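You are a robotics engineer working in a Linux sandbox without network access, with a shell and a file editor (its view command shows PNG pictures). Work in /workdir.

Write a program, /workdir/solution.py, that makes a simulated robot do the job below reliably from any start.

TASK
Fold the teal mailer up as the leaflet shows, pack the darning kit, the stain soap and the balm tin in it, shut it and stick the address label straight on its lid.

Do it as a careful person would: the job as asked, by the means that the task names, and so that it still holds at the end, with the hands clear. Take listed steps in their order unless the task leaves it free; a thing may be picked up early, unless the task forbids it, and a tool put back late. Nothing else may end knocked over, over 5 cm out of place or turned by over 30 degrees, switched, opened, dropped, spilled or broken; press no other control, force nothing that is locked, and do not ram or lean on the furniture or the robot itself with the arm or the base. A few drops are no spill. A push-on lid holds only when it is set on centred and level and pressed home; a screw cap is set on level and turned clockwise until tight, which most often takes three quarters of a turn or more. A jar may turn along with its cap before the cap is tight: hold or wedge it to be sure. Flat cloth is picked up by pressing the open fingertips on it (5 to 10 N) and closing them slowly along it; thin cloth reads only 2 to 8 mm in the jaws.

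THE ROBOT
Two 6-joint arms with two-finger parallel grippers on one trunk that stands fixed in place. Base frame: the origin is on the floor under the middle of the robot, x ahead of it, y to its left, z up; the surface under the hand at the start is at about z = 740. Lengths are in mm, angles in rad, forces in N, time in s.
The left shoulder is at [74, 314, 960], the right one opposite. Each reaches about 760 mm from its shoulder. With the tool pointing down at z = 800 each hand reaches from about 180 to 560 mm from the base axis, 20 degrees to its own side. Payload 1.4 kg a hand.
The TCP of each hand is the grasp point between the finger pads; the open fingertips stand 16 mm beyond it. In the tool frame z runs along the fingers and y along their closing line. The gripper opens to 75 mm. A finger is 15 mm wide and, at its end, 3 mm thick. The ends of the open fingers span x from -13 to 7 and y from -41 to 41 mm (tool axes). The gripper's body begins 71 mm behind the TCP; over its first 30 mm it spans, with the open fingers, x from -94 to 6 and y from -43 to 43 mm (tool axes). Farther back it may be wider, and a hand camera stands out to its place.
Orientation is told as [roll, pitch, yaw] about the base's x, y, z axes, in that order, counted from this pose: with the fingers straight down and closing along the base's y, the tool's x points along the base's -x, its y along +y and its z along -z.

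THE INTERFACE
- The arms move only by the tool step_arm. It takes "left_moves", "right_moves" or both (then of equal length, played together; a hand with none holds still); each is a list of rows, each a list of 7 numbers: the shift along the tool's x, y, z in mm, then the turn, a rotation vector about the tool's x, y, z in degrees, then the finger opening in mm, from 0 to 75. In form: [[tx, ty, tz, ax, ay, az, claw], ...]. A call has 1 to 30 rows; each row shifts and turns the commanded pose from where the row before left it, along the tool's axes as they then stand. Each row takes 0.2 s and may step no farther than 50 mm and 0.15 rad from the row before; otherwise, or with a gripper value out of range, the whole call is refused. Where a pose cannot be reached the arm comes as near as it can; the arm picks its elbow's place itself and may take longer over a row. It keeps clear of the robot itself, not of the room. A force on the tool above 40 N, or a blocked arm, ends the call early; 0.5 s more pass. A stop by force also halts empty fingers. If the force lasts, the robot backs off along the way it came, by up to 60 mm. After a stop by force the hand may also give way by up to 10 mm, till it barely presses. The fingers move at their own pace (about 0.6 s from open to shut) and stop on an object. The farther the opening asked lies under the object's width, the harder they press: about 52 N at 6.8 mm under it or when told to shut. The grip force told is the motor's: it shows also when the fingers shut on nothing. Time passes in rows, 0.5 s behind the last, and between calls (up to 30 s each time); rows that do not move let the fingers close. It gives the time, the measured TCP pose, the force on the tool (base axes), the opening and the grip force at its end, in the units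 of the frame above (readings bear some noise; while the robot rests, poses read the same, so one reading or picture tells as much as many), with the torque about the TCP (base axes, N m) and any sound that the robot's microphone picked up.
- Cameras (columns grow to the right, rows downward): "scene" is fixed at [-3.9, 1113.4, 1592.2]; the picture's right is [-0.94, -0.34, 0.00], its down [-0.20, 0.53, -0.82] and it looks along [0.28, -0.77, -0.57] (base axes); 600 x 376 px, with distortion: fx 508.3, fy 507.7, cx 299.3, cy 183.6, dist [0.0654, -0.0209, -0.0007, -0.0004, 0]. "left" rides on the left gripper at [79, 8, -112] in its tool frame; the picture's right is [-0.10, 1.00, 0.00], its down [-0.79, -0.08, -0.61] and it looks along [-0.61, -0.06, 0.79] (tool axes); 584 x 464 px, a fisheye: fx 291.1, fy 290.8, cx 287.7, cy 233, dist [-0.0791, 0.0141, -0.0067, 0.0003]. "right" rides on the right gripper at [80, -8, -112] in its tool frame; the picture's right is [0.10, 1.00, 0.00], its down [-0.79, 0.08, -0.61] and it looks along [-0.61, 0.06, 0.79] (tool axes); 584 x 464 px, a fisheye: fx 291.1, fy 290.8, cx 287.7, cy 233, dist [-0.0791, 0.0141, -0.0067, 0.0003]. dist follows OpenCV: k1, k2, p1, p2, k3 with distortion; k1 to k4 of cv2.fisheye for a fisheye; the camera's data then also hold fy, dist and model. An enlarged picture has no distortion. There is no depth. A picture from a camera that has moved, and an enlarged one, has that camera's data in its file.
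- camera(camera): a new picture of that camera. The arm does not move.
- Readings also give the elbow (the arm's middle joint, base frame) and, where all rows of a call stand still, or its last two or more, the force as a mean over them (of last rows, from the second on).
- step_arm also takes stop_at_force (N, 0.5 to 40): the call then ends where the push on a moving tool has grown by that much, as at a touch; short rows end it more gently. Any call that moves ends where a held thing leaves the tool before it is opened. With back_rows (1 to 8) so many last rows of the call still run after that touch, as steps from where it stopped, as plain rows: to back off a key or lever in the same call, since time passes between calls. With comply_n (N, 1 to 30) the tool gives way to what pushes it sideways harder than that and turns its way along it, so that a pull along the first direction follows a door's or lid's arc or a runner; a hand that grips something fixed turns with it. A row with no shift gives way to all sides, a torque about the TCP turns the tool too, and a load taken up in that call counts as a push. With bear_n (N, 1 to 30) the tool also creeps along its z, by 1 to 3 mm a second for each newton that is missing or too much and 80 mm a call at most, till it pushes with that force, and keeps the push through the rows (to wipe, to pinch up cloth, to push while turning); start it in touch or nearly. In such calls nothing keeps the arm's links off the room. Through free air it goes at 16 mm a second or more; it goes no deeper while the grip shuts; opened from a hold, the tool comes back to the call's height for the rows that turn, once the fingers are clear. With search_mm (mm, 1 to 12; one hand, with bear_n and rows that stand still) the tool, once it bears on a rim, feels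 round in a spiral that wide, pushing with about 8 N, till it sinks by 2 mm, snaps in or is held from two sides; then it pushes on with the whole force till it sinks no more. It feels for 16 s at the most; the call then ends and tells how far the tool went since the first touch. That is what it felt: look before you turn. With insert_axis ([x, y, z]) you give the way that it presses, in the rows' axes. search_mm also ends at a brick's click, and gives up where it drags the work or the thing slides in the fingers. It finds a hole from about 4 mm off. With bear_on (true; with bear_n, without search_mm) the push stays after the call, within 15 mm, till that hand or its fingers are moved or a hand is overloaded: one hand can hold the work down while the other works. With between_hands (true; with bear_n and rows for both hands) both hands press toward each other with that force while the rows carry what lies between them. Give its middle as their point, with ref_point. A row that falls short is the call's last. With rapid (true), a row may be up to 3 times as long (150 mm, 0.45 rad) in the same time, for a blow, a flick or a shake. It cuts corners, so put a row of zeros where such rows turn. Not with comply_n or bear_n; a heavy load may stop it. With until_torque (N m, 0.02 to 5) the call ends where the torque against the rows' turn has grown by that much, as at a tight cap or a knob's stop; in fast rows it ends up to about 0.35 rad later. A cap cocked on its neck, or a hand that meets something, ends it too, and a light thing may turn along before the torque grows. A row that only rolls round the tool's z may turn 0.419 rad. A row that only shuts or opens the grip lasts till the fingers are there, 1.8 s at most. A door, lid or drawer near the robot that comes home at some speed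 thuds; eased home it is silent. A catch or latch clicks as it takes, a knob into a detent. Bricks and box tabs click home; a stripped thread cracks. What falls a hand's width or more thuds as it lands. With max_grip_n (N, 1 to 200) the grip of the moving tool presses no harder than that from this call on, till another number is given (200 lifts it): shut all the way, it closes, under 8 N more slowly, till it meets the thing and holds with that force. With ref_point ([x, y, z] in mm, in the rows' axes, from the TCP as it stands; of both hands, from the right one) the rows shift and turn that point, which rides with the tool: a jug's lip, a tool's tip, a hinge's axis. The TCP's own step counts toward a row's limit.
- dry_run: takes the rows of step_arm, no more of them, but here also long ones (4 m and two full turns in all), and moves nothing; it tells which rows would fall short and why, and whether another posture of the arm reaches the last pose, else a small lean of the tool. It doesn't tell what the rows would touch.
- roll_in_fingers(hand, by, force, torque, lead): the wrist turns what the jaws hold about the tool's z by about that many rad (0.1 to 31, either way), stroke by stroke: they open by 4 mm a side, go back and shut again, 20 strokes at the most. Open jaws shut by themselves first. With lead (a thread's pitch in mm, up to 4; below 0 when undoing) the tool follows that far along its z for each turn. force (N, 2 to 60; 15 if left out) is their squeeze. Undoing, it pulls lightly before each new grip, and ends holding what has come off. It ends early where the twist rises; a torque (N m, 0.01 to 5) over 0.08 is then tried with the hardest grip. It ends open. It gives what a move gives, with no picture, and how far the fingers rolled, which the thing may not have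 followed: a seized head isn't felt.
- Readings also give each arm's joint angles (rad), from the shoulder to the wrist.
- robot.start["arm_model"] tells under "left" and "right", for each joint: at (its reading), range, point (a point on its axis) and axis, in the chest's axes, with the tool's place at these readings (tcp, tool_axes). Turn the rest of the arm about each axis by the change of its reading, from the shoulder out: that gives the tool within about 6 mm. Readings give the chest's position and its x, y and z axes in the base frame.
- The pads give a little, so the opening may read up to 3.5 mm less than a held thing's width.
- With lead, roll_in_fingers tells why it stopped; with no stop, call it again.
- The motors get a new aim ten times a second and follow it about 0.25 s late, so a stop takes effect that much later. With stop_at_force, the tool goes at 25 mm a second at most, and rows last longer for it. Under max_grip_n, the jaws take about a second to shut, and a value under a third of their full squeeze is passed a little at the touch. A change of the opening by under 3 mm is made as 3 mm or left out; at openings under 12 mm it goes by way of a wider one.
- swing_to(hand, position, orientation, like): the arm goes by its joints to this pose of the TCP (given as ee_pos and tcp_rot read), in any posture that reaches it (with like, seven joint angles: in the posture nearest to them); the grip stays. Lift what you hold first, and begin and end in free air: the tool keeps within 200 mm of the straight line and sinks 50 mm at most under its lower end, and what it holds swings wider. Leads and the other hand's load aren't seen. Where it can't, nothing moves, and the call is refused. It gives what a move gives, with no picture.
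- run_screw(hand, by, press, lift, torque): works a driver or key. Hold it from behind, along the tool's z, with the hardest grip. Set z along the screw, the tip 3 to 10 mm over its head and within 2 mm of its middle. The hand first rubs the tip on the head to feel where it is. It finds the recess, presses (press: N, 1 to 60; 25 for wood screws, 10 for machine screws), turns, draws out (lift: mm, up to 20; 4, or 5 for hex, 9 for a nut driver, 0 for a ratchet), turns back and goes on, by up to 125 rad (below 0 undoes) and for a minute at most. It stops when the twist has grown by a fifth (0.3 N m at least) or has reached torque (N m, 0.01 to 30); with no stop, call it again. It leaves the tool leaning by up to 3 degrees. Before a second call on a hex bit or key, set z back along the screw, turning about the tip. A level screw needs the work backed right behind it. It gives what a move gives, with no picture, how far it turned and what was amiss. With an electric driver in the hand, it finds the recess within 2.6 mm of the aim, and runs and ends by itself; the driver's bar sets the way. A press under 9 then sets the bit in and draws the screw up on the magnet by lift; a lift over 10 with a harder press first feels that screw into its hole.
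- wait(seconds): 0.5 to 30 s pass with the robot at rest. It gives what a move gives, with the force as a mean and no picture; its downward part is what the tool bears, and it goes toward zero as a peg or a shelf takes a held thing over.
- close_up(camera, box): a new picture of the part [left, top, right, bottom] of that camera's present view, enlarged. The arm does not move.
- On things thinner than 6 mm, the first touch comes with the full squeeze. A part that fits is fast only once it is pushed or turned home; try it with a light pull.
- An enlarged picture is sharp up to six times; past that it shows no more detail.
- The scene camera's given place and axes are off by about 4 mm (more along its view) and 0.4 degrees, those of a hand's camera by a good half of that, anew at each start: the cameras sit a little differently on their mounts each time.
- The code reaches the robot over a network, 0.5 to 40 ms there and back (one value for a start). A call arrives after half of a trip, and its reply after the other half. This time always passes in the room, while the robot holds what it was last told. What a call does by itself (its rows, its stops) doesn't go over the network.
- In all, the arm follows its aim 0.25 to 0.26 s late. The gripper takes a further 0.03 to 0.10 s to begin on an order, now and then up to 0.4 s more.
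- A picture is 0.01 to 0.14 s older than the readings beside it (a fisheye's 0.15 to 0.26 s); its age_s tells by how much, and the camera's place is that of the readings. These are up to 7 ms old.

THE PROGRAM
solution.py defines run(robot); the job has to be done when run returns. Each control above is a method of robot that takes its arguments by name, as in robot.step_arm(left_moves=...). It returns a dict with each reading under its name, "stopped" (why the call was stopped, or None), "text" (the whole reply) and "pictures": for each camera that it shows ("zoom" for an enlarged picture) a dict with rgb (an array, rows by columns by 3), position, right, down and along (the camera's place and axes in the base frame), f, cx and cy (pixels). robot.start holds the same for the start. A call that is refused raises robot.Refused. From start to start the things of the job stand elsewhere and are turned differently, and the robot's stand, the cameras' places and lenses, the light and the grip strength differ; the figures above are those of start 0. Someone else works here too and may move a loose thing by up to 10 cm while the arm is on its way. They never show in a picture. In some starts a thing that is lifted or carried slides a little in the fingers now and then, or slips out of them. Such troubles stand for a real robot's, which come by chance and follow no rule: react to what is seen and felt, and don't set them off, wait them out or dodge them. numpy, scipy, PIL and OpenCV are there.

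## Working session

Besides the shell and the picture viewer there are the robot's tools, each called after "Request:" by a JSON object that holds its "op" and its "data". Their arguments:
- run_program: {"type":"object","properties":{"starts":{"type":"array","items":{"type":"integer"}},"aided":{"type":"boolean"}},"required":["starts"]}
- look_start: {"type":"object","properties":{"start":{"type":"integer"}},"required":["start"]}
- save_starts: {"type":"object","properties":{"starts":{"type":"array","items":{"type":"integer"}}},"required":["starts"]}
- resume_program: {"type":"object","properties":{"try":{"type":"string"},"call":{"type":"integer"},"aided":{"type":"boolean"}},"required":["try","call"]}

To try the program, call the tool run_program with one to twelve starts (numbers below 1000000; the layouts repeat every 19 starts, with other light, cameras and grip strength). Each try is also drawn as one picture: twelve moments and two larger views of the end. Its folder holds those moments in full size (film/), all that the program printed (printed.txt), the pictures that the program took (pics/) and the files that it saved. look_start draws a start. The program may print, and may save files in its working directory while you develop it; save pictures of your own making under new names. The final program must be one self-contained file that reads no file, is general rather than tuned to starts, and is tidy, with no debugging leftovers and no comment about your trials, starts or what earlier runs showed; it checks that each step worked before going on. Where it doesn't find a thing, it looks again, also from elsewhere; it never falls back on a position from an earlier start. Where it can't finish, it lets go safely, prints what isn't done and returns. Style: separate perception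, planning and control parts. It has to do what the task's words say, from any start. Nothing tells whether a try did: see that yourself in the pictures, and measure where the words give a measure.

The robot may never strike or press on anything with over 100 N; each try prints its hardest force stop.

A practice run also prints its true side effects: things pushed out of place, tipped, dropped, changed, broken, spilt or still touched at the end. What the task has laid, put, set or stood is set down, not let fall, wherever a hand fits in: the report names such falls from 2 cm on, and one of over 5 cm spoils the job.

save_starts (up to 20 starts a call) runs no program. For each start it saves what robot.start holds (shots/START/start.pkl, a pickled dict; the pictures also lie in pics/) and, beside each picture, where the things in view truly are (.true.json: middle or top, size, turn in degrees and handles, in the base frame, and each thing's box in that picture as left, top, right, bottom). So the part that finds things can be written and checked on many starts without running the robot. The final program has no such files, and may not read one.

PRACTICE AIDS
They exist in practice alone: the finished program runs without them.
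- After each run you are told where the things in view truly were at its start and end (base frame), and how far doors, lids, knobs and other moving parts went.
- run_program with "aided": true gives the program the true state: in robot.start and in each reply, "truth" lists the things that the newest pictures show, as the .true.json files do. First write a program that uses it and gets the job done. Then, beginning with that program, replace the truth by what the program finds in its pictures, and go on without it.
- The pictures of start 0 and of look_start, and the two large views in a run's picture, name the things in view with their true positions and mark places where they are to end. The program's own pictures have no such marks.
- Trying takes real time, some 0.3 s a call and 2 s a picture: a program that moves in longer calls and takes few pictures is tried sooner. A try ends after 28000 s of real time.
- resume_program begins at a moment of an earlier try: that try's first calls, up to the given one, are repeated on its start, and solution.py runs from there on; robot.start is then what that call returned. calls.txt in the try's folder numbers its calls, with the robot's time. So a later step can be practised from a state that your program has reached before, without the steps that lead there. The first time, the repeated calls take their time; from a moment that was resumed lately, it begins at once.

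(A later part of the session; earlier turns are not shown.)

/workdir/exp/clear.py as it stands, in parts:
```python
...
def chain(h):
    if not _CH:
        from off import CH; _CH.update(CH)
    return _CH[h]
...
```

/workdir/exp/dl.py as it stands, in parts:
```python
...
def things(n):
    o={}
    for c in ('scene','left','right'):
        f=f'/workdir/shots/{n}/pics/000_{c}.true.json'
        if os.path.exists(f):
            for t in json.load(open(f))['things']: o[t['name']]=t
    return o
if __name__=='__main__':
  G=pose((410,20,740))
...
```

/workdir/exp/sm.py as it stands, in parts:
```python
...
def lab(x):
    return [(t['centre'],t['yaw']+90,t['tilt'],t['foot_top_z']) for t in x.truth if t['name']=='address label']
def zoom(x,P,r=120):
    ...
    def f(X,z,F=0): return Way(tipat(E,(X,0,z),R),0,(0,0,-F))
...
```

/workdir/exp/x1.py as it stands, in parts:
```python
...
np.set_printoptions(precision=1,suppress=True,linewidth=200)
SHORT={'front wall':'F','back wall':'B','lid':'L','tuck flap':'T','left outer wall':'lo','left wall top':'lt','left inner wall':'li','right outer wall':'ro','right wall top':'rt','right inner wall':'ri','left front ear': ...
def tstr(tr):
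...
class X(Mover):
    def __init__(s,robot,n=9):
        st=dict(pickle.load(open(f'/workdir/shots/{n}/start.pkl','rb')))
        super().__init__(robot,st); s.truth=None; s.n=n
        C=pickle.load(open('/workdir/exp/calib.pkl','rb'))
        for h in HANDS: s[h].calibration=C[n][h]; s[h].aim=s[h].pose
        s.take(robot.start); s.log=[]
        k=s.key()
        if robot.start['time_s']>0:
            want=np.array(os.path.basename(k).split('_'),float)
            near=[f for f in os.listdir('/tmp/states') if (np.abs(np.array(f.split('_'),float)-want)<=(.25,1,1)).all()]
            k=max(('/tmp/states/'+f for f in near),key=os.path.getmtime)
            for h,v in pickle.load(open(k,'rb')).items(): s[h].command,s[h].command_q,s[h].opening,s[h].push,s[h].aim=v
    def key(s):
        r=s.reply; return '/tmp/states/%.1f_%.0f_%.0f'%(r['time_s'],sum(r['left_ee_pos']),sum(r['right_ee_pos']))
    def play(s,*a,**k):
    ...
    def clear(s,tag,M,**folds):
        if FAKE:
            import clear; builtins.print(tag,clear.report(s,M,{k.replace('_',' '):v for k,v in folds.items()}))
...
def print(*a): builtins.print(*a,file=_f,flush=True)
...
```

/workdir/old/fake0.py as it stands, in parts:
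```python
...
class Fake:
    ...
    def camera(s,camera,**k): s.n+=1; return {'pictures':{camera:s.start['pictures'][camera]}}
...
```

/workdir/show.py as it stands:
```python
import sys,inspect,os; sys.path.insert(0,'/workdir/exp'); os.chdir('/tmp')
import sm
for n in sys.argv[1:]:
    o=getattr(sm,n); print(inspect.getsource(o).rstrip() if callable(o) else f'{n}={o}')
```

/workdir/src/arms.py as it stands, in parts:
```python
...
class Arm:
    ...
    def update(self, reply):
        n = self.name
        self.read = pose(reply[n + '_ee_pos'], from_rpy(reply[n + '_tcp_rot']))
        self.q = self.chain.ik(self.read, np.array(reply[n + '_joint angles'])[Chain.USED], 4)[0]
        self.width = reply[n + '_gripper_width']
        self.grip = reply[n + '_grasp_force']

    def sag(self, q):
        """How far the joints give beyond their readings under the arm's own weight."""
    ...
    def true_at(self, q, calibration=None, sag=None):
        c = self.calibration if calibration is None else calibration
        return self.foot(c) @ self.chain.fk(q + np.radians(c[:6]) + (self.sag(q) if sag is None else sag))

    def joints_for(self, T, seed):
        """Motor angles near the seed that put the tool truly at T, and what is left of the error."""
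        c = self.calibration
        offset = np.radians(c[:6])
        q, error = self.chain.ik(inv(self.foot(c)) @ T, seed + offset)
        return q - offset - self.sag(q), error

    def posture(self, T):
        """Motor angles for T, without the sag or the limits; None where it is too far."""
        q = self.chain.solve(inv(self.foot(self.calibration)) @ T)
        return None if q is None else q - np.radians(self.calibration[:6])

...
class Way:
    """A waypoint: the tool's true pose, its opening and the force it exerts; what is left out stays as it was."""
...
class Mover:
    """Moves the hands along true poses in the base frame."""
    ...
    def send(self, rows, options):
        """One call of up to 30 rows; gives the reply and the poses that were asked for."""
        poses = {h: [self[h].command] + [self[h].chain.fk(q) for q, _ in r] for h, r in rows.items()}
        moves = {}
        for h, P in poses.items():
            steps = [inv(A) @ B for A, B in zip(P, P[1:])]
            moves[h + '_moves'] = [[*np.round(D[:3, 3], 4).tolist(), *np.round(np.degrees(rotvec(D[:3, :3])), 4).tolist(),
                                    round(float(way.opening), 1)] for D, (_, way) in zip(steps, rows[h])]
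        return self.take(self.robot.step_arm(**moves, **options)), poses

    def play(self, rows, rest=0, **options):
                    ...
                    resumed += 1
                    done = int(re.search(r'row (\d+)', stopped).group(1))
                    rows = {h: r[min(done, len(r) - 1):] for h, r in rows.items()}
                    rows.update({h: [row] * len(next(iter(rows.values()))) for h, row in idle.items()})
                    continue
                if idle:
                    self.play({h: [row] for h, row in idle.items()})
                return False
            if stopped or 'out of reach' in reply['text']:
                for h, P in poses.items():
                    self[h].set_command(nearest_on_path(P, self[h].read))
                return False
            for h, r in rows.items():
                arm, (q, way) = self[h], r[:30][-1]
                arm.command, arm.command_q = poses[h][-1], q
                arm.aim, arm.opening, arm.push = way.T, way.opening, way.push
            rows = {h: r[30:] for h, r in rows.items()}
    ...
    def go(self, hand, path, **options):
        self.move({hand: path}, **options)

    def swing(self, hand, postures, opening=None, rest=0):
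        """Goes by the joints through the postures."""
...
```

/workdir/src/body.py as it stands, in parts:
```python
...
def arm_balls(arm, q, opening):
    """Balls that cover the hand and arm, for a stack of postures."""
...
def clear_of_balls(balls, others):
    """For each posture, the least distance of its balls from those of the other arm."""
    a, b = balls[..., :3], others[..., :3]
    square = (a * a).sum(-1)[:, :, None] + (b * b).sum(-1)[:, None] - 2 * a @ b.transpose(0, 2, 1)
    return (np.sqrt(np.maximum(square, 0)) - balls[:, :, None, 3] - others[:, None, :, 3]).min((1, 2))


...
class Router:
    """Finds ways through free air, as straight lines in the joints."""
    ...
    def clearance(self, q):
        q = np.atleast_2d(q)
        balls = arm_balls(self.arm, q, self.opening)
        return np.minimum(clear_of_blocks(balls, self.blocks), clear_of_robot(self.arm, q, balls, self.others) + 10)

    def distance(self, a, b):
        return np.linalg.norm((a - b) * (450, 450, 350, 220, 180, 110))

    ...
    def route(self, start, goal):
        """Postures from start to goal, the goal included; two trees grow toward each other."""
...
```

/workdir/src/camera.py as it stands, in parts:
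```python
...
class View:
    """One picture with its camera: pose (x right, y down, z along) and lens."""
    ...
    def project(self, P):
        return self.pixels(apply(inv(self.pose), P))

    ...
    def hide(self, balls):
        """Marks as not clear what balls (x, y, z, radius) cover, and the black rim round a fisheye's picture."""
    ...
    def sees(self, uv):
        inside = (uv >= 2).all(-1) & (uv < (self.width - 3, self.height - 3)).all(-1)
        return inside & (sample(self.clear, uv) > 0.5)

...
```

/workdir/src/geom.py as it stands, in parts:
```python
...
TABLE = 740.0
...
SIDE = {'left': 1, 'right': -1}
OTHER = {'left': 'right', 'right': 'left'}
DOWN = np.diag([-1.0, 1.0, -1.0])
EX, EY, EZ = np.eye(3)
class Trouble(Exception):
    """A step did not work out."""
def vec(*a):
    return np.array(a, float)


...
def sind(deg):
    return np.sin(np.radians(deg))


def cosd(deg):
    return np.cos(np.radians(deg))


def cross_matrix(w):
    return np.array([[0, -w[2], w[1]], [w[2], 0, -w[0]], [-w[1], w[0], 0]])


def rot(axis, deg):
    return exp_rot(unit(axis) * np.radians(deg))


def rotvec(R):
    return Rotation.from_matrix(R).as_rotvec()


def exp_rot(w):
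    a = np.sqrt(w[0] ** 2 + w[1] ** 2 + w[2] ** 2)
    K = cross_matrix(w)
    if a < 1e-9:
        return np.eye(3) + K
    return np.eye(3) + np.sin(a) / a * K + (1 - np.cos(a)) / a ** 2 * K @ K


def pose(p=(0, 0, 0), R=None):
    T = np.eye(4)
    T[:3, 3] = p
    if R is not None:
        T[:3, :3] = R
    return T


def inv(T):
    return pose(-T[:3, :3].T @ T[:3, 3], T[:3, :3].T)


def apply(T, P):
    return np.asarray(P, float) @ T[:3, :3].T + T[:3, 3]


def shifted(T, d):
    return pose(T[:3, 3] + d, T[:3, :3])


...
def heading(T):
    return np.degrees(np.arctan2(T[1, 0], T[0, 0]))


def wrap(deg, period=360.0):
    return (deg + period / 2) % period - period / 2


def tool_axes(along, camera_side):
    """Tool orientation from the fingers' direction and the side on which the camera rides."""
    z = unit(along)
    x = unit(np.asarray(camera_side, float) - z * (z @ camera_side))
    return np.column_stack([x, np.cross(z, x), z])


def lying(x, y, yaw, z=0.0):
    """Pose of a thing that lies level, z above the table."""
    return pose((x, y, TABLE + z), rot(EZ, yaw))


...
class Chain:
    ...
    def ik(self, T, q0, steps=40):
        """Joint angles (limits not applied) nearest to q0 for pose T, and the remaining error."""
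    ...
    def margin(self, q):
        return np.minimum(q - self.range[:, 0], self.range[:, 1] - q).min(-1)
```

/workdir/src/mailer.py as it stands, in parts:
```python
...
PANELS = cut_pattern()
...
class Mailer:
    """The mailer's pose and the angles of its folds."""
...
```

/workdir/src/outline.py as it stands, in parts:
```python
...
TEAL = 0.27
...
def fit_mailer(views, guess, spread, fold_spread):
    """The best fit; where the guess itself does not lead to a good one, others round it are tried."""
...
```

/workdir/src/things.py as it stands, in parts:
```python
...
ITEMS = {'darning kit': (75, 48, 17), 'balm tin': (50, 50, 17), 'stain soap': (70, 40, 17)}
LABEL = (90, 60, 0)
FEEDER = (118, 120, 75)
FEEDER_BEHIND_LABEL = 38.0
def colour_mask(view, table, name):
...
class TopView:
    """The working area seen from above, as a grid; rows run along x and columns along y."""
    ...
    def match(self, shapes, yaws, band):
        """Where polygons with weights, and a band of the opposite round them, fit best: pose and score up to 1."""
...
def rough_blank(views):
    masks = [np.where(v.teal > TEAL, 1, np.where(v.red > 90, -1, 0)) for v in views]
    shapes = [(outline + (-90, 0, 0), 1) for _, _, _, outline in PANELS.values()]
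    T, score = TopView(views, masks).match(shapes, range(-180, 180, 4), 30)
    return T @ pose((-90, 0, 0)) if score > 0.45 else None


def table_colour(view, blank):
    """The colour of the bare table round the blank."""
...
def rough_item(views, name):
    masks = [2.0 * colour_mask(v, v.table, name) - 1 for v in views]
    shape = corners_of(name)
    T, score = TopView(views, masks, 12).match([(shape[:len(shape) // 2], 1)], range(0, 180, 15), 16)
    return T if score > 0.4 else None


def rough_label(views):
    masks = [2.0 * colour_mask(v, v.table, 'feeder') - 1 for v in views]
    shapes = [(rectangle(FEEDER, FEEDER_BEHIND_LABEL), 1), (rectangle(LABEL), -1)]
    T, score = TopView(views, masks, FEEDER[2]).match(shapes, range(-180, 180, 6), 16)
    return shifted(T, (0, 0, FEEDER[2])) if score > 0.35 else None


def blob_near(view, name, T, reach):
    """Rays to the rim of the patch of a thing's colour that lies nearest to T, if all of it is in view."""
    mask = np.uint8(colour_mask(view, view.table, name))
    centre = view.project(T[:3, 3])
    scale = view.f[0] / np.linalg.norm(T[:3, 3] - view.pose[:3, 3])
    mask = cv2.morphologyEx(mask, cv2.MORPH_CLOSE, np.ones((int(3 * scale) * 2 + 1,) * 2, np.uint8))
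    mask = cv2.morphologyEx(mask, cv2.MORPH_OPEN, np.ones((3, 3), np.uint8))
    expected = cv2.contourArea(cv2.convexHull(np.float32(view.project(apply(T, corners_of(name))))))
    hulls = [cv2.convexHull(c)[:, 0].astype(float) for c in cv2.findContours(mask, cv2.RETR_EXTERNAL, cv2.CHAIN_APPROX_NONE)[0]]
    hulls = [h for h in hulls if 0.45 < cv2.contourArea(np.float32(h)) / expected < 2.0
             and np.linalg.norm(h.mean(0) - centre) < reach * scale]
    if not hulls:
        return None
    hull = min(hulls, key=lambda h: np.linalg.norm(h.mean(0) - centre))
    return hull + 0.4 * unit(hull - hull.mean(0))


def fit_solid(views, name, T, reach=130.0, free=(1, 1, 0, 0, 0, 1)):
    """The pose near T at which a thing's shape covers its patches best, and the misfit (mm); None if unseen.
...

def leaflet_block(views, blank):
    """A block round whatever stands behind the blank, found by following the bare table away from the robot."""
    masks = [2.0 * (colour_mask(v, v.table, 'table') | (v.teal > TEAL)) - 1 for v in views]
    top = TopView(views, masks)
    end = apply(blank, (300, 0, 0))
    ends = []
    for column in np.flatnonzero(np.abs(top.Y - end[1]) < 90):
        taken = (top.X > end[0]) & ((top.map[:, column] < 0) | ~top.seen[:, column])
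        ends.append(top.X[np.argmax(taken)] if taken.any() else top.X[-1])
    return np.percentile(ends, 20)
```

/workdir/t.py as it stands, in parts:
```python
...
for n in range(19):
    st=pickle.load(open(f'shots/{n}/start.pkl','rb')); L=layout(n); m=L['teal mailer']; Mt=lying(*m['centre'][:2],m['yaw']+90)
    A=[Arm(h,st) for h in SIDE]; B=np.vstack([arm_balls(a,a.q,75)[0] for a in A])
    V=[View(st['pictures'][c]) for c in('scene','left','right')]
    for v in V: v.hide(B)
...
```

```bash
cd /workdir && cat > src/eyes.py <<'E'
import numpy as np
from scipy.optimize import least_squares
from geom import *
from camera import *
from mailer import *
from arms import *
from body import *
from outline import *
from things import *

ARM_SPREAD = vec(1, 1, 1, 5, 2, 2, 15, 15, 15, 0.5, 0.5, 0.5, 3, 3, 6, 0.3, 0.3, 0.3)
SCENE_SPREAD = vec(4, 4, 8, 0.4, 0.4, 0.4)


def nudge(c):
    return pose(c[:3], exp_rot(np.radians(c[3:6])))


class Sighting:
    """Where one picture puts the flat blank, and how firmly."""

    def __init__(self, view, fit):
        self.view, self.blank, self.camera = view, fit.mailer.T, view.pose
        lever = np.eye(6)
        lever[:3, 3:] = -np.radians(cross_matrix(self.blank[:3, 3] - self.camera[:3, 3]))
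        wobble = np.diag(np.repeat((0.6, 0.15) if view.name in SIDE else (0.3, 0.02), 3) ** 2)
        covariance = 0.5 * np.linalg.inv(fit.information)[:6, :6] + lever @ wobble @ lever.T
        self.whiten = np.linalg.inv(np.linalg.cholesky(covariance))

    def misfit(self, camera, blank):
        seen = self.camera @ inv(camera) @ blank
        return self.whiten @ np.r_[seen[:3, 3] - self.blank[:3, 3], np.degrees(rotvec(seen[:3, :3] @ self.blank[:3, :3].T))]


class Eyes:
    """Takes pictures, and knows where the cameras truly are."""

    def __init__(self, robot, mover):
        self.robot, self.mover = robot, mover
        pictures = robot.start['pictures']
        self.mount = {h: inv(mover[h].read) @ View(pictures[h]).pose for h in SIDE}
        self.scene, self.scene_error = View(pictures['scene']), np.zeros(6)
        self.table = {}

    def camera_pose(self, view, calibration=None):
        if view.name not in SIDE:
            error = nudge(self.scene_error if calibration is None else calibration)
            return self.scene.pose @ error @ inv(self.scene.pose) @ view.told
        arm = self.mover[view.name]
        c = arm.calibration if calibration is None else calibration
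        return arm.true_at(view.q, c, view.sag) @ self.mount[view.name] @ nudge(c[12:])

    def develop(self, name, data):
        view = View(data)
        view.name, view.told = name, view.pose
        if name in SIDE:
            arm = self.mover[name]
            view.q = arm.chain.ik(view.told @ inv(self.mount[name]), arm.q)[0]
            view.sag = arm.sag(view.q)
        view.pose, view.table = self.camera_pose(view), self.table.get(name)
        view.hide(np.vstack([arm_balls(arm, arm.q, arm.width)[0] for arm in self.mover.arms.values()]))
        return view

    def first_views(self):
        return [self.develop(name, data) for name, data in self.robot.start['pictures'].items()]

    def take(self, name):
        return self.develop(name, self.robot.camera(camera=name)['pictures'][name])

    def close_up(self, point, radius):
        """An enlarged picture from the scene camera, or None where the point is out of its view."""
        scene = self.scene
        centre, half = scene.project(point), radius * scene.f[0] / np.linalg.norm(point - scene.pose[:3, 3])
        size = vec(scene.width, scene.height)
        low, high = np.clip(centre - half * vec(1, 0.75), 0, size), np.clip(centre + half * vec(1, 0.75), 0, size)
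        if (high - low).min() < 30:
            return None
        reply = self.robot.close_up(camera='scene', box=[int(v) for v in (*low, *high)])
        return self.develop('scene', reply['pictures']['zoom'])

    def calibrate(self, sightings, blank):
        """Adjusts both arms, the scene camera and the blank's pose to all sightings; gives the pose and the misfits."""
        parts = {'left': slice(0, 18), 'right': slice(18, 36), 'scene': slice(36, 42)}
        spread = np.r_[ARM_SPREAD, ARM_SPREAD, SCENE_SPREAD, 100, 100, 30]

        def placed(x):
            return blank @ pose((x[42], x[43], 0), rot(EZ, x[44]))

        def misfits(x):
            return np.array([s.misfit(self.camera_pose(s.view, x[parts[s.view.name]]), placed(x)) for s in sightings])

        x, trust = np.zeros(len(spread)), np.ones((len(sightings), 1))
        for _ in range(3):
            x = least_squares(lambda x: np.r_[(trust * misfits(x)).ravel(), x / spread], x, x_scale=spread, max_nfev=6).x
            size = np.sqrt((misfits(x) ** 2).mean(1))
            trust = 1 / np.sqrt(1 + (size[:, None] / 2) ** 4)
        for hand in SIDE:
            self.mover[hand].calibrate(x[parts[hand]])
        self.scene_error = x[parts['scene']]
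        for s in sightings:
            s.view.pose = self.camera_pose(s.view)
        return placed(x), size

    def learn_table(self, views, blank):
        for name in ('scene', *SIDE):
            colours = [c for v in views if v.name == name for c in [table_colour(v, blank)] if c is not None]
            self.table[name] = np.median(colours, 0) if colours else vec(190, 178, 150)
        for view in views:
            view.table = self.table[view.name]
E
python3 - <<'E'
s=open('/workdir/src/things.py').read()
s=s.replace('''             and np.linalg.norm(h.mean(0) - centre) < reach * scale]''','''             and np.linalg.norm(h.mean(0) - centre) < reach * scale and view.sees(h).all()]''')
s=s.replace('''    """Rays to the rim of the patch of a thing's colour that lies nearest to T, if all of it is in view."""''','''    """The rim of the patch of a thing's colour that lies nearest to T, among those that are wholly in view."""''')
s=s.replace('''def leaflet_block(views, blank):
    """A block round whatever stands behind the blank, found by following the bare table away from the robot."""''','''def bare_table_ends(views, blank):
    """How far ahead the table is bare behind the blank, where the leaflet stands."""''')
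open('/workdir/src/things.py','w').write(s)
E
cat > src/room.py <<'E'
import numpy as np
from geom import *
from mailer import *
from body import *
from things import *


class Room:
    """What is known of the things on the table."""

    def __init__(self):
        self.mailer = self.label = self.feeder = None
        self.items = {}
        self.far = None

    def fixed(self):
        """Blocks round what must not be touched. Until the feeder is found, it may be anywhere."""
        leaflet = [(pose((self.far, 0, TABLE), rot(EY, 30)) @ pose((100, 0, 130)), vec(100, 900, 170))]
        if self.feeder is None:
            return leaflet + [(lying(500, 0, 0, 50), vec(500, 900, 50))]
        return leaflet + [(self.feeder @ pose((0, 0, FEEDER[2] / 2)), np.array(FEEDER) / 2 + 1)] + (
            [] if self.label is None else [(self.label, np.array(LABEL) / 2 + 1)])

    def loose(self, but=None):
        return [(T @ pose((0, 0, ITEMS[name][2] / 2)), np.array(ITEMS[name]) / 2) for name, T in self.items.items() if name != but]

    def blocks(self):
        return self.fixed() + self.loose() + self.mailer.blocks()


def looking(eye, target, side):
    """The tool's pose that puts its camera at eye, on the given side, with the target clear of the fingers."""
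    R = tool_axes(target - eye, side) @ rot(EY, 15)
    return pose(eye - R @ vec(79, 0, -112), R)


def vantage_points(router, target, distances, slopes, count=260, seed=0):
    """Free postures from which the hand's camera sees the target: (motor angles, eye, clearance)."""
    random, found = np.random.default_rng(seed), []
    for _ in range(count):
        slope, around = random.uniform(*slopes), random.uniform(60, 300)
        eye = target + random.uniform(*distances) * vec(cosd(slope) * cosd(around), cosd(slope) * sind(around), sind(slope))
        turn = random.uniform(70, 290)
        q = router.arm.posture(looking(eye, target, vec(cosd(turn), sind(turn), 0.3)))
        if q is not None and router.arm.chain.margin(q) > 0.2:
            line = np.c_[np.linspace(eye, target, 8)[:-2], np.linspace(10, 45, 6)]
            if clear_of_balls(line[None], router.others)[0] > 0:
                found.append((q, eye))
    if not found:
        return []
    room = router.clearance(np.array([q for q, _ in found]))
    return [(q, eye) for (q, eye), r in zip(found, room) if r > 30]


def most_varied(postures, count):
    """Postures that differ as much as can be, in an order that keeps the ways short."""
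    weights, chosen = vec(1.5, 1, 1, 1.5, 1.5, 1), [postures[0]]
    while len(chosen) < min(count, len(postures)):
        chosen.append(max(postures, key=lambda q: min(np.linalg.norm((q - c) * weights) for c in chosen)))
    ordered = [chosen.pop(0)]
    while chosen:
        ordered.append(chosen.pop(int(np.argmin([np.linalg.norm(q - ordered[-1]) for q in chosen]))))
    return ordered
E
cat > src/job.py <<'E'
import numpy as np
from geom import *
from mailer import *
from arms import *
from body import *
from outline import *
from things import *
from eyes import *
from room import *


class Worker:
    """Gets about and looks round."""

    def __init__(self, robot):
        self.mover = Mover(robot)
        self.eyes = Eyes(robot, self.mover)
        self.room = Room()

    def router(self, hand, opening=None, blocks=None):
        other = self.mover[OTHER[hand]]
        opening = self.mover[hand].opening if opening is None else opening
        return Router(self.mover[hand], opening, arm_balls(other, other.q, other.width),
                      self.room.blocks() if blocks is None else blocks)

    def travel(self, hand, goal, opening=None, rest=0, blocks=None):
        """Takes the hand through free air to a pose or a posture."""
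        arm = self.mover[hand]
        if goal.shape == (4, 4):
            seed = arm.posture(goal)
            if seed is None or arm.chain.margin(seed) < 0:
                raise Trouble(f'the {hand} hand cannot reach {np.round(goal[:3, 3])}')
            goal = arm.joints_for(goal, seed)[0]
        widest = max(arm.opening, opening or 0)
        self.mover.swing(hand, self.router(hand, widest, blocks).route(arm.command_q, goal), opening, rest)

    def rest(self, hand):
        """Takes the hand up and out of the way."""
        self.travel(hand, pose((270, SIDE[hand] * 400, TABLE + 230), DOWN))

    def view_from(self, hand, target, distances, slopes, near=None, shun=()):
        """A picture of the target from a free posture, near the given one and away from the shunned eyes."""
        router = self.router(hand)
        near = self.mover[hand].q if near is None else near
        points = vantage_points(router, target, distances, slopes) or vantage_points(router, target, (200, 480), (25, 90), 900)
        points.sort(key=lambda p: router.distance(p[0], near) + sum(3 * max(0, 160 - np.linalg.norm(p[1] - e)) for e in shun))
        for q, _ in points[:3]:
            try:
                self.travel(hand, q, rest=2)
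                return self.eyes.take(hand)
            except Trouble:
                continue
        raise Trouble(f'the {hand} hand finds no place to look from')

    def find_blank(self):
        views = self.eyes.first_views()
        for attempt in range(3):
            T = rough_blank(views)
            if T is not None:
                return T
            for hand, s in SIDE.items():
                lifted = shifted(self.mover[hand].aim, (0, 0, 20))
                self.mover.go(hand, [lifted, pose((300, s * (330 - 140 * attempt), lifted[2, 3]), DOWN)], rest=2)
            views = [self.eyes.take(name) for name in ('scene', *SIDE)]
        raise Trouble('the flat mailer is not to be seen')

    def sight_blank(self, view, sightings):
        spread = (25, 25, 15, 3, 3, 4) if view.name in SIDE else (20, 20, 8, 1, 1, 3)
        fit = fit_mailer([view], self.room.mailer, spread, {})
        if fit.support > 0.8 and fit.hits.sum() > 90:
            sightings.append(Sighting(view, fit))

    def calibrate(self):
        """Looks at the flat blank from many sides to learn where the hands and cameras truly are."""
        room, eyes = self.room, self.eyes
        for attempt in range(3):
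            sightings = []
            for hand in SIDE:
                self.rest(OTHER[hand])
                self.mover.go(hand, Way(opening=0))
                middle = apply(room.mailer.T, (60, 0, 0))
                points = vantage_points(self.router(hand), middle, (270, 420), (35, 90), 900, attempt)
                for q in most_varied([q for q, _ in points], 10):
                    self.travel(hand, q, rest=2)
                    self.sight_blank(eyes.take(hand), sightings)
            self.rest('right')
            view = eyes.close_up(apply(room.mailer.T, (90, 0, 0)), 330)
            if view is not None:
                self.sight_blank(view, sightings)
            blank, misfits = eyes.calibrate(sightings, room.mailer.T)
            room.mailer = Mailer(blank)
            good = [s.view for s, m in zip(sightings, misfits) if m < 2.5]
            if all(sum(v.name == hand for v in good) >= 7 for hand in SIDE):
                return good
        raise Trouble('the cameras cannot be matched with the arms')

    def search(self, hand, name, views):
        """Finds an item or the label: in the given views or else in new ones, then from close by."""
        spots = [(430, 350), (300, 480), (580, 400), (420, 560), (400, 100), (400, -150)]
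        for spot in [None] + spots:
            if spot is not None:
                views = [self.view_from(hand, vec(spot[0], SIDE[hand] * spot[1], TABLE), (330, 420), (55, 90))]
            T = rough_label(views) if name == 'label' else rough_item(views, name)
            if T is not None:
                T, misfit = fit_solid(views, name, T, 40)
                if misfit < 4:
                    return T
        raise Trouble(f'the {name} is not to be seen')

    def survey(self):
        room = self.room
        room.mailer = Mailer(self.find_blank())
        room.far = apply(room.mailer.T, (316, 0, 0))[0] + 30
        views = self.calibrate()
        self.eyes.learn_table(views, room.mailer.T)
        room.far = bare_table_ends(views, room.mailer.T)
        room.label = self.search('right', 'label', views)
        room.feeder = room.label @ pose((FEEDER_BEHIND_LABEL, 0, -FEEDER[2]))
        for name in ITEMS:
            room.items[name] = self.search('left', name, views)


class Job(Worker):
    def steps(self):
        return [self.survey]


def run(robot):
    job = Job(robot)
    for step in job.steps():
        step()
E
cat > dev.py <<'E'


# DEVELOPMENT HARNESS
import os, sys, pickle, time as _time, traceback, builtins
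np.set_printoptions(precision=1, suppress=True, linewidth=220)
_log = open('log.txt', 'w')
def say(*a): builtins.print(*a, file=_log, flush=True)
SHORT = {'front wall': 'front', 'back wall': 'back', 'tuck flap': 'tuck'}
def _short(n):
    n = n[12:]; n = SHORT.get(n, n)
    return n.replace(' lid wing', ' wing').replace(' wall top', ' top').replace(' wall', '')
def _abbr(n): return {'front': 'F', 'back': 'B', 'lid': 'L', 'tuck': 'T'}.get(n) or ''.join(w[0] for w in n.split())
def _fs(f): return ' '.join('%s%.0f' % (_abbr(k), v) for k, v in f.items() if abs(v) > 1.5)
def _key(r): return '%.1f_%.0f_%.0f' % (r['time_s'], sum(r['left_ee_pos']), sum(r['right_ee_pos']))
class Spy:
    def __init__(s, robot):
        s.robot, s.start, s.truth, s.all, s.calls, s.key, s.kcall, s.G = robot, dict(robot.start), [], {}, 0, None, 0, np.eye(4)
        s.Refused = getattr(robot, 'Refused', Exception); s.note(robot.start); s.now = robot.start['time_s']
    def note(s, r):
        if r.get('truth'):
            s.truth = r['truth']; s.all.update({t['name']: t for t in r['truth']})
        s.now = r.get('time_s', 0) or getattr(s, 'now', 0)
    def __getattr__(s, name):
        def call(**k):
            r = getattr(s.robot, name)(**k); s.calls += 1; s.note(r)
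            if name == 'step_arm':
                s.key, s.kcall, s.last = _key(r), s.calls, r
                bad = [l for l in r['text'].split('\n') if 'out of reach' in l]
                if r['stopped'] or bad: say('   STOP call', s.calls, (r['stopped'] or '')[:150], [b[:200] for b in bad], _where())
                for l in r['text'].split('\n'):
                    if l.startswith('heard'): say('   ', l, _where())
            return r
        return call
    def thing(s, name):
        t = s.all.get(name)
        return t and s.G @ pose((*t['centre'][:2], t['centre'][2] - t['size'][2] / 2), rot(EZ, t['yaw'] + (90 if name in ('teal mailer', 'address label') else 0)))
    def folds(s): return {_short(t['name']): t['now'] for t in s.truth if 'now' in t and t['name'].startswith('teal')}
    def brief(s):
        T = s.thing('teal mailer'); f = s.folds()
        return '' if T is None else 'TRUE %.0f,%.0f,%.0f t%g %s' % (T[0, 3], T[1, 3], heading(T), s.all['teal mailer']['tilt'], _fs({k: f[k] for k in PANELS if k in f}))
def _where(): return '<'.join('%s:%d' % (f.name, f.lineno) for f in traceback.extract_stack()[::-1] if f.name not in ('_where', 'call', 'send', 'play', 'move', 'go', 'swing', 'run', '<module>', 'wrapped', 'attempt'))[:70]
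def _err(T, U, period=360): return 'none' if T is None or U is None else '%s %.0f' % ((inv(U) @ T)[:3, 3], wrap(heading(T) - heading(U), period))
def _save(job, spy, index):
    state = dict(index=index, G=spy.G, all=spy.all, calls=spy.kcall, start={k: v for k, v in spy.first.items() if k != 'truth'},
                 arms={h: {k: v for k, v in vars(a).items() if k != 'chain'} for h, a in job.mover.arms.items()},
                 eyes=(job.eyes.mount, job.eyes.scene_error, job.eyes.table), mailer=(job.room.mailer.T, job.room.mailer.folds),
                 room={k: v for k, v in vars(job.room).items() if k != 'mailer'},
                 job={k: v for k, v in vars(job).items() if k not in ('mover', 'eyes', 'room')})
    os.makedirs('/tmp/states', exist_ok=True); pickle.dump(state, open('/tmp/states/' + spy.key, 'wb')); pickle.dump(state, open('state%02d.pkl' % index, 'wb'))
def _load(spy):
    want = np.array(_key(spy.start).split('_'), float)
    near = [f for f in os.listdir('/tmp/states') if (np.abs(np.array(f.split('_'), float) - want) <= (.25, 1, 1)).all()]
    return pickle.load(open(max(('/tmp/states/' + f for f in near), key=os.path.getmtime), 'rb'))
def restore(spy, s):
    spy.start, spy.G, spy.all, spy.calls = s['start'], s['G'], s['all'] | spy.all, s['calls']; job = Job(spy)
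    for h, v in s['arms'].items(): vars(job.mover[h]).update(v)
    job.eyes.mount, job.eyes.scene_error, job.eyes.table = s['eyes']
    vars(job.room).update(s['room']); job.room.mailer = Mailer(*s['mailer']); vars(job).update(s['job'])
    return job
def run(robot):
    global SPY
    SPY = spy = Spy(robot); first = 0
    if robot.start['time_s'] > 0:
        s = _load(spy); job = restore(spy, s); first = s['index']; job.mover.take(robot.start); spy.key, spy.kcall = _key(robot.start), spy.calls
    else: job = Job(spy)
    spy.first, spy.job = spy.start, job; t0 = _time.process_time()
    exec(open('/workdir/hooks.py').read(), globals())
    try:
        for i, step in list(enumerate(job.steps()))[first:LAST + 1]:
            name = getattr(step, '__name__', None) or step.func.__name__ + str(step.args)
            if i: _save(job, spy, i)
            say('== %d %s call %d t=%.0f' % (i, name, spy.kcall, spy.now), spy.brief())
            step(); after(job, spy, i)
        if spy.key: _save(job, spy, i + 1)
        say('== END call %d t=%.0f cpu %.0f' % (spy.kcall, spy.now, _time.process_time() - t0), spy.brief())
    except Exception as e:
        say('FAIL', repr(e), [(f.name, f.lineno) for f in traceback.extract_tb(e.__traceback__)][1:], 'call', spy.calls, spy.brief())
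        failed(job, spy)
E
cat > hooks.py <<'E'
LAST = 99
_cal = Eyes.calibrate
def _calibrate(s, sightings, blank):
    T, size = _cal(s, sightings, blank); U = SPY.thing('teal mailer')
    say('calib', ''.join(x.view.name[0] for x in sightings), size, 'gauge', _err(T, U))
    for h in SIDE: say('   ', s.mover[h].calibration)
    if U is not None: SPY.G = T @ inv(U)
    pickle.dump([dict(name=x.view.name, rgb=x.view.rgb, pose=x.view.pose, clear=x.view.clear > .5, f=x.view.f, centre=x.view.centre, dist=x.view.dist, fisheye=x.view.fisheye) for x in sightings], open('views.pkl', 'wb'))
    return T, size
Eyes.calibrate = _calibrate
def after(job, spy, i):
    r = job.room
    if i == 0: say('far %.0f' % (r.far - apply(r.mailer.T, (316, 0, 0))[0]), 'label', _err(r.label, spy.thing('address label')), *['| ' + _err(T, spy.thing(n), 180) for n, T in r.items.items()])
def failed(job, spy): pass
E
cat > build.py <<'E'
"""build.py [dev]: joins src/ into solution.py"""
import re,sys,os
PARTS=[('GEOMETRY AND MODELS',['geom','mailer']),('PERCEPTION',['camera','outline','things','eyes']),('PLANNING',['body','room','plans']),('CONTROL',['arms','worker','job'])]
head=open('src/head.txt').read() if os.path.exists('src/head.txt') else ''
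imports=set(); out=[]
for title,mods in PARTS:
    out.append('# '+'-'*118+'\n# '+title+'\n# '+'-'*118+'\n')
    for m in mods:
        if not os.path.exists(f'src/{m}.py'): continue
        body=[]
        for l in open(f'src/{m}.py'):
            if re.match(r'from \w+ import \*',l): continue
            if re.match(r'(import|from) ',l): imports.add(l.strip()); continue
            body.append(l)
        out.append(''.join(body).strip('\n')+'\n\n')
std=sorted(i for i in imports if i.split()[1] in('re','functools','itertools')); rest=sorted(imports-set(std),key=lambda i:(i.startswith('from'),i))
text=head+'\n'.join(sorted(std,key=lambda i:(i.startswith('from'),i)))+'\n\n'+'\n'.join(rest)+'\n\n'+'\n'.join(out).rstrip('\n')+'\n'
if 'dev' in sys.argv: text+=open('dev.py').read()
open('solution.py','w').write(text); compile(text,'solution.py','exec'); print(text.count('\n'),'lines')
E
cat > logs.sh <<'E'
#!/bin/bash
# logs.sh N [grep pattern]: logs of the newest N runs
cd /workdir; for d in $(ls -d runs/*/ | sort -V | tail -${1:-1}); do echo "#### $d"; grep -E "${2:-.}" $d/log.txt | cut -c1-${3:-250}; done
E
chmod +x logs.sh; python3 build.py dev
```

```text
1358 lines
```

Request:
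{"op": "run_program", "data": {"starts": [5], "aided": true}}

```text
start 5: the program ran to its end; ended at 91 s after 62 calls; force stops 0; side effects: none; picture: runs/083_start5/film.png
truly, at the start (base frame, mm): teal mailer middle [240.0, -27.0, 741.0], turned -94.0 degrees; darning kit middle [262.0, 427.0, 748.0], turned 163.0 degrees; teal mailer inside top [244.0, -27.0, 743.0], turned -94.0 degrees; stain soap middle [458.0, 244.0, 748.0], turned 19.0 degrees; balm tin middle [577.0, 145.0, 748.0], turned -99.0 degrees; address label middle [425.0, -346.0, 815.0], turned -104.0 degrees; teal mailer left inner wall middle [256.0, 184.0, 741.0], turned to 0.0 degrees (shut 90.0, open 0.0); teal mailer left back ear middle [346.0, 94.0, 741.0], turned to 0.0 degrees (shut 90.0, open 0.0); teal mailer left wall top middle [253.0, 148.0, 741.0], turned to 0.0 degrees (shut 90.0, open 0.0); teal mailer left outer wall middle [250.0, 110.0, 741.0], turned to 0.0 degrees (shut 90.0, open 0.0); teal mailer left lid wing middle [444.0, 75.0, 741.0], turned to 0.0 degrees (shut 90.0, open 0.0); teal mailer back wall middle [338.0, -34.0, 741.0], turned to -0.0 degrees (shut 90.0, open 0.0); teal mailer right outer wall middle [229.0, -164.0, 741.0], turned to 0.0 degrees (shut 90.0, open 0.0); teal mailer right back ear middle [326.0, -162.0, 741.0], turned to 0.0 degrees (shut 90.0, open 0.0); teal mailer front wall middle [142.0, -19.0, 741.0], turned to 0.0 degrees (shut 90.0, open 0.0); teal mailer right wall top middle [226.0, -201.0, 741.0], turned to 0.0 degrees (shut 90.0, open 0.0)
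truly, at the end (base frame, mm): teal mailer middle [240.0, -27.0, 741.0], turned -94.0 degrees; darning kit middle [262.0, 427.0, 748.0], turned 163.0 degrees; teal mailer inside top [244.0, -27.0, 743.0], turned -94.0 degrees; stain soap middle [458.0, 244.0, 748.0], turned 19.0 degrees; balm tin middle [577.0, 145.0, 748.0], turned -99.0 degrees; address label middle [425.0, -346.0, 815.0], turned -104.0 degrees; label feeder middle [461.0, -356.0, 777.0], turned -104.0 degrees; teal mailer left inner wall middle [256.0, 184.0, 741.0], turned to 0.0 degrees (shut 90.0, open 0.0); teal mailer left back ear middle [346.0, 94.0, 741.0], turned to 0.0 degrees (shut 90.0, open 0.0); teal mailer left wall top middle [253.0, 148.0, 741.0], turned to 0.0 degrees (shut 90.0, open 0.0); teal mailer right inner wall middle [224.0, -238.0, 741.0], turned to 0.0 degrees (shut 90.0, open 0.0); teal mailer left lid wing middle [444.0, 75.0, 741.0], turned to 0.0 degrees (shut 90.0, open 0.0); teal mailer left outer wall middle [250.0, 110.0, 741.0], turned to 0.0 degrees (shut 90.0, open 0.0); teal mailer right back ear middle [326.0, -162.0, 741.0], turned to 0.0 degrees (shut 90.0, open 0.0); teal mailer right wall top middle [226.0, -201.0, 741.0], turned to 0.0 degrees (shut 90.0, open 0.0); teal mailer right lid wing middle [426.0, -159.0, 741.0], turned to 0.0 degrees (shut 90.0, open 0.0)
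truly, parts that move: teal mailer left inner wall turns from 90 (shut) to 0 (open) degrees: 0 at the start, 0 to 0 on the way, 0 at the end; teal mailer left back ear turns from 90 (shut) to 0 (open) degrees: 0 at the start, 0 to 0 on the way, 0 at the end; teal mailer left wall top turns from 90 (shut) to 0 (open) degrees: 0 at the start, 0 to 0 on the way, 0 at the end; teal mailer left outer wall turns from 90 (shut) to 0 (open) degrees: 0 at the start, 0 to 0 on the way, 0 at the end; teal mailer left lid wing turns from 90 (shut) to 0 (open) degrees: 0 at the start, 0 to 0 on the way, 0 at the end; teal mailer back wall turns from 90 (shut) to 0 (open) degrees: -0 at the start, -0 to -0 on the way, -0 at the end; teal mailer right outer wall turns from 90 (shut) to 0 (open) degrees: 0 at the start, 0 to 0 on the way, 0 at the end; teal mailer right back ear turns from 90 (shut) to 0 (open) degrees: 0 at the start, 0 to 0 on the way, 0 at the end
```

```bash
cd /workdir && ./logs.sh 1
```

```text
#### runs/083_start5/
== 0 survey call 0 t=0 TRUE 240,-27,-4 t0 
calib lllllllllrrrrrrrrrrs [0.4 0.4 0.7 0.5 0.7 0.8 0.8 0.8 0.2 0.9 0.8 0.4 1.  0.4 0.7 0.6 0.3 0.8 0.6 0.2] gauge [-5.  -2.6  0.5] -0
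    [-0.1 -1.2 -0.3  0.6 -1.  -0.7 -1.2 -2.9 -5.   0.1 -0.2  0.   2.2 -0.2  1.2 -0.2  0.  -0. ]
    [-0.2 -0.8  0.1 -0.5 -0.4  2.9 -5.4 -3.2 -4.6 -0.2 -0.7 -0.  -1.1  1.1 -0.5 -0.3  0.   0.1]
far -2 label [ 1.3  2.6 -0.5] 0 | [3.7 1.8 0. ] 1 | [4.6 1.7 0. ] -76 | [-1.4  0.7  0. ] 3
== END call 61 t=91 cpu 8 TRUE 235,-29,-4 t0 
```

```bash
cd /workdir && cat > offline.py <<'E'
import sys,pickle,glob,numpy as np,cv2
sys.path.insert(0,'/workdir/src')
from things import *; from room import *; from arms import *
np.set_printoptions(precision=1,suppress=True,linewidth=220)
def view_of(d,table=None):
    v=View(dict(rgb=d['rgb'],right=d['pose'][:3,0],down=d['pose'][:3,1],along=d['pose'][:3,2],position=d['pose'][:3,3],f=d['f'][0],fy=d['f'][1],cx=d['centre'][0],cy=d['centre'][1],dist=d['dist'],model='fisheye' if d['fisheye'] else ''))
    v.clear=np.float32(d['clear']); v.name=d['name']; v.table=None if table is None else table.get(v.name); return v
def rundir(n): return glob.glob('/workdir/runs/%03d_*'%n)[0]
E
cat > t.py <<'E'
from offline import *
d=rundir(83); s=pickle.load(open(d+'/state01.pkl','rb')); V=[view_of(x,s['eyes'][2]) for x in pickle.load(open(d+'/views.pkl','rb'))]
top=TopView(V,[2.0*(colour_mask(v,v.table,'table')|(v.teal>TEAL))-1 for v in V])
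im=np.uint8((top.map+1)*127)[::-1,::-1]; im=cv2.cvtColor(cv2.resize(im,None,fx=2,fy=2),cv2.COLOR_GRAY2BGR)
ims=[cv2.resize(np.uint8(v.rgb[...,::-1]*(.5+.5*v.clear[...,None])),(400,320)) for v in (V[0],V[3],V[7],V[12],V[16],V[-1])]
cv2.imwrite('v/a.png',np.hstack([np.vstack([im,np.zeros((180,800,3),np.uint8)]),np.vstack([np.hstack(ims[:2]),np.hstack(ims[4:])])]))
E
python3 t.py
```

```text
(no output)
```

View /workdir/v/a.png

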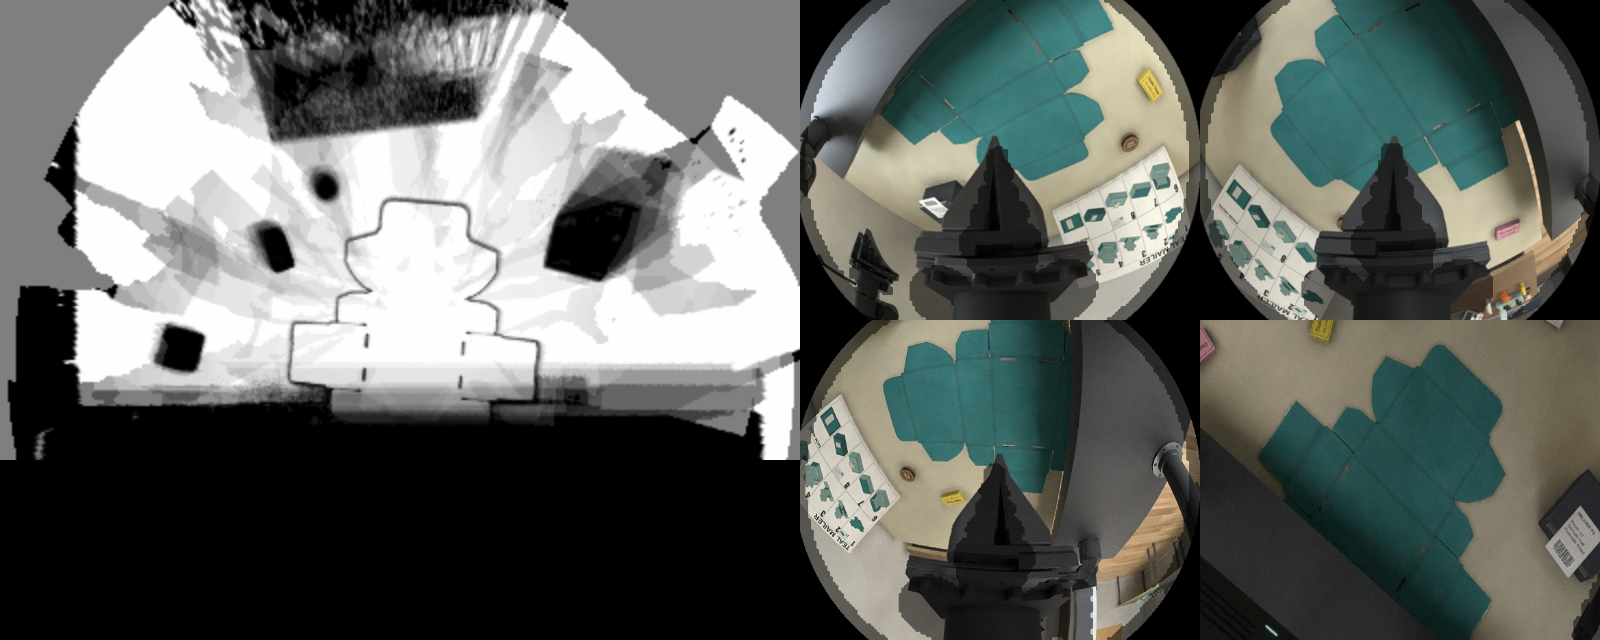

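```bash
cd /workdir && ls runs/057_start9 | head -20; for n in 025 057 060 061 062 063 070 074 076; do echo "## $n"; f=$(ls runs/${n}_start9/*.py 2>/dev/null | head -1); [ -n "$f" ] && grep -v "^import\|^from\|^sys" $f | cut -c1-330; done; python3 show.py k_lid s_lid 2>/dev/null | head -30; grep -n "^def " exp/st.py exp/sk.py exp/sl.py | awk -F'def ' '{print $2}' | cut -d'(' -f1 | tr '\n' ' '
```

```text
calls.txt
film
film.png
log.txt
moves.pkl
pics
printed.txt
solution.py
## 025
def run(robot):
    x=X(robot)
    if FAKE: s_wing(x)
    s_press(x); s_back(x)
## 057
def run(robot):
    x=X(robot)
    if FAKE:
        x.goal=G=pose((432,5,740),rot(EZ,-10)); jump(x,left=lidgrip(G,141,150).T,right=tip(G,(0,-250,100),tool_axes((.8,.4,-1),(0,-1,0))))
    k_back(x)
    A=x['left'].aim; x.go('left',[lidgrip(x.goal,90,90),Way(opening=60)],rest=3); look(x,(0,0,60)); mark(x,'free')
## 060
def run(robot):
    x=X(robot)
    if FAKE:
        x.goal=G=pose((405,10,740),rot(EZ,25)); jump(x,left=lidgrip(G,102,104).T,right=tip(pose((425,5,740),rot(EZ,-20)),(40,-170,130),lean(3,12,215)))
    k_front(x)
    x.fold(back=92,front=90,left_back_ear=-44); sweep(x,'left','front',x.M(),165,8)
    k_backear(x,'left')
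## 061
def run(robot):
    x=X(robot); h='left'
    if FAKE:
        x.goal=G=pose((414,3,740),rot(EZ,-9)); jump(x,right=G@wallgrip(90,r=30,Y=-66),left=G@backear(70,52,28,0,15,rho=60,off=70,z=70))
    x.pic('scene',[200,150,400,330]); x.fold(back=88,front=88,left_front_ear=88,left_back_ear=75)
    c_present(x,h,11,159,33); x.fold(); r_raise(x,h); h_roll(x,h)
## 062
def run(robot):
    x=X(robot); h='left'
    if FAKE:
        x.goal=G=pose((405,9,740),rot(EZ,-6)); jump(x,right=G@wallgrip(90,r=30,Y=-66),left=G@finger(h,90,180,0,12,X=-20))
    x.pic('scene',[200,150,400,330]); k_home(x,h)
## 063
def run(robot):
    x=X(robot); h='right'
    if FAKE:
        x.goal=G=pose((405,9,740),rot(EZ,-6)); jump(x,right=G@wallgrip(90,r=30,Y=-66),left=G@tipat(np.eye(4),(-5,180,130),rot(EY,-25)@NAT))
    x.pic('scene',[200,150,400,330]); k_swap(x)
    M=x.M(); to(x,right=M@mirror(h,ear(-1,-45,lean(10,-40,160),rho=90,z=100)))
    x.fold(back=92,front=88,right_back_ear=-35); sweep(x,h,'front',M,165,8)
    k_backear(x,h)
    x.fold(back=88,front=88,right_front_ear=88,right_back_ear=75)
    c_present(x,h,12,104.5,33); x.fold(); r_raise(x,h); h_roll(x,h); k_home(x,h)
## 070
def run(robot):
    x=X(robot); h='right'
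    if FAKE:
        x.goal=G=pose((402,60,740),rot(EZ,9)); jump(x,left=G@dgrip('left'),right=G@dgrip(h,-20,15,22))
    x.pic("scene",[200,150,400,330]); x.Mw=M=x.M()
    x.go(h,Way(opening=30)); k_home(x,h); mark(x,'both locked')
    D=dgrip('left',-22,35,33)
    x.go('left',[Way(push=(0,0,0)),Way(opening=25),M@D],rest=1); x.go('left',Way(opening=0),rest=2)
    x.goal=G=pose((428,88,740),rot(EZ,-10)); x.go('left',[Way(G@D,push=(0,0,-2)),Way(push=(0,0,-22))],speed=60,turn=20,rest=2); look(x,(0,0,120),220); mark(x,'placed')
    l_tuck(x,h)
    x.goal=G=pose((372,-10,740),rot(EZ,12)); x.go(h,shifted(x[h].aim,(-50,-220,0))); x.go('left',[Way(push=(0,0,-2)),G@D,Way(push=(0,0,-22))],speed=60,turn=20,rest=2); look(x,(0,0,120),220); mark(x,'placed')
    l_wing(x,h)
## 074
def run(robot):
    x=X(robot); h='right'; D=dgrip('left',-22,35,33)
    if FAKE:
        x.goal=G=pose((428,88,740),rot(EZ,-10)); jump(x,left=G@D,right=G@tuckgrip(h,0,50,52,30,30,1,30)@pose((0,0,-85)))
    x.go(h,shifted(x[h].aim,(-30,-220,0)))
    x.goal=G=pose((402,0,740),rot(EZ,0)); x.go('left',[Way(push=(0,0,-2)),G@D,Way(push=(0,0,-18))],speed=60,turn=20,rest=2); look(x,(0,0,120),220); mark(x,'placed')
    x.fold(tuck=47,**FB); m_twist(x,h,x.M(),1); m_corner(x,h,x.M()); M=x.M()
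    x.go('left',[Way(push=(0,0,0)),Way(opening=40),M@dgrip('left',-30,100,33),shifted(M@dgrip('left',-30,110,33),(0,150,0))]); x.go(h,Way(push=(0,0,-4))); look(x,(0,0,120),220); mark(x,'R holds')
    x.fold(tuck=47,right_wing=175,**FB); m_twist(x,'left',x.M(),1); m_corner(x,'left',x.M()); mark(x,'both'); m_lid(x,x.M(),G); n_shut(x)
## 076
def run(robot):
    x=X(robot)
    if FAKE:
        x.goal=G=pose((396,15,740),rot(EZ,-1)); jump(x,**{h:sand(G,h,3).T for h in HANDS})
    x.take(robot.wait(seconds=8)); o_release(x,'left',x.M()); x.go('right',Way(push=(0,0,-4))); look(x,(0,0,120),220); mark(x,'L off')
    o_tuck(x,'left'); x.go('left',shifted(x['left'].aim,(-20,150,30))); o_lower(x,'right'); o_press(x)
mark look slot press unpress scoop2 s_wing s_press lidgrip s_back fgrip s_front s_front2 s_hold s_ears s_scoop s_roll other s_present s_over s_ears2 sweep s_both s_pull k_back centre k_front k_backear k_home dgrip k_swap k_roll k_home k_roll k_roll k_home l_seat tuckgrip wingtip l_tuck l_wing tucktip l_tuck wingtwist corner both l_wings cway l_corners tway lway l_shut l_corners m_twist m_corner sand mway m_shut m_corner cway m_lid n_shut o_tuck o_press o_release o_tuck o_lower knee p_close 
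```

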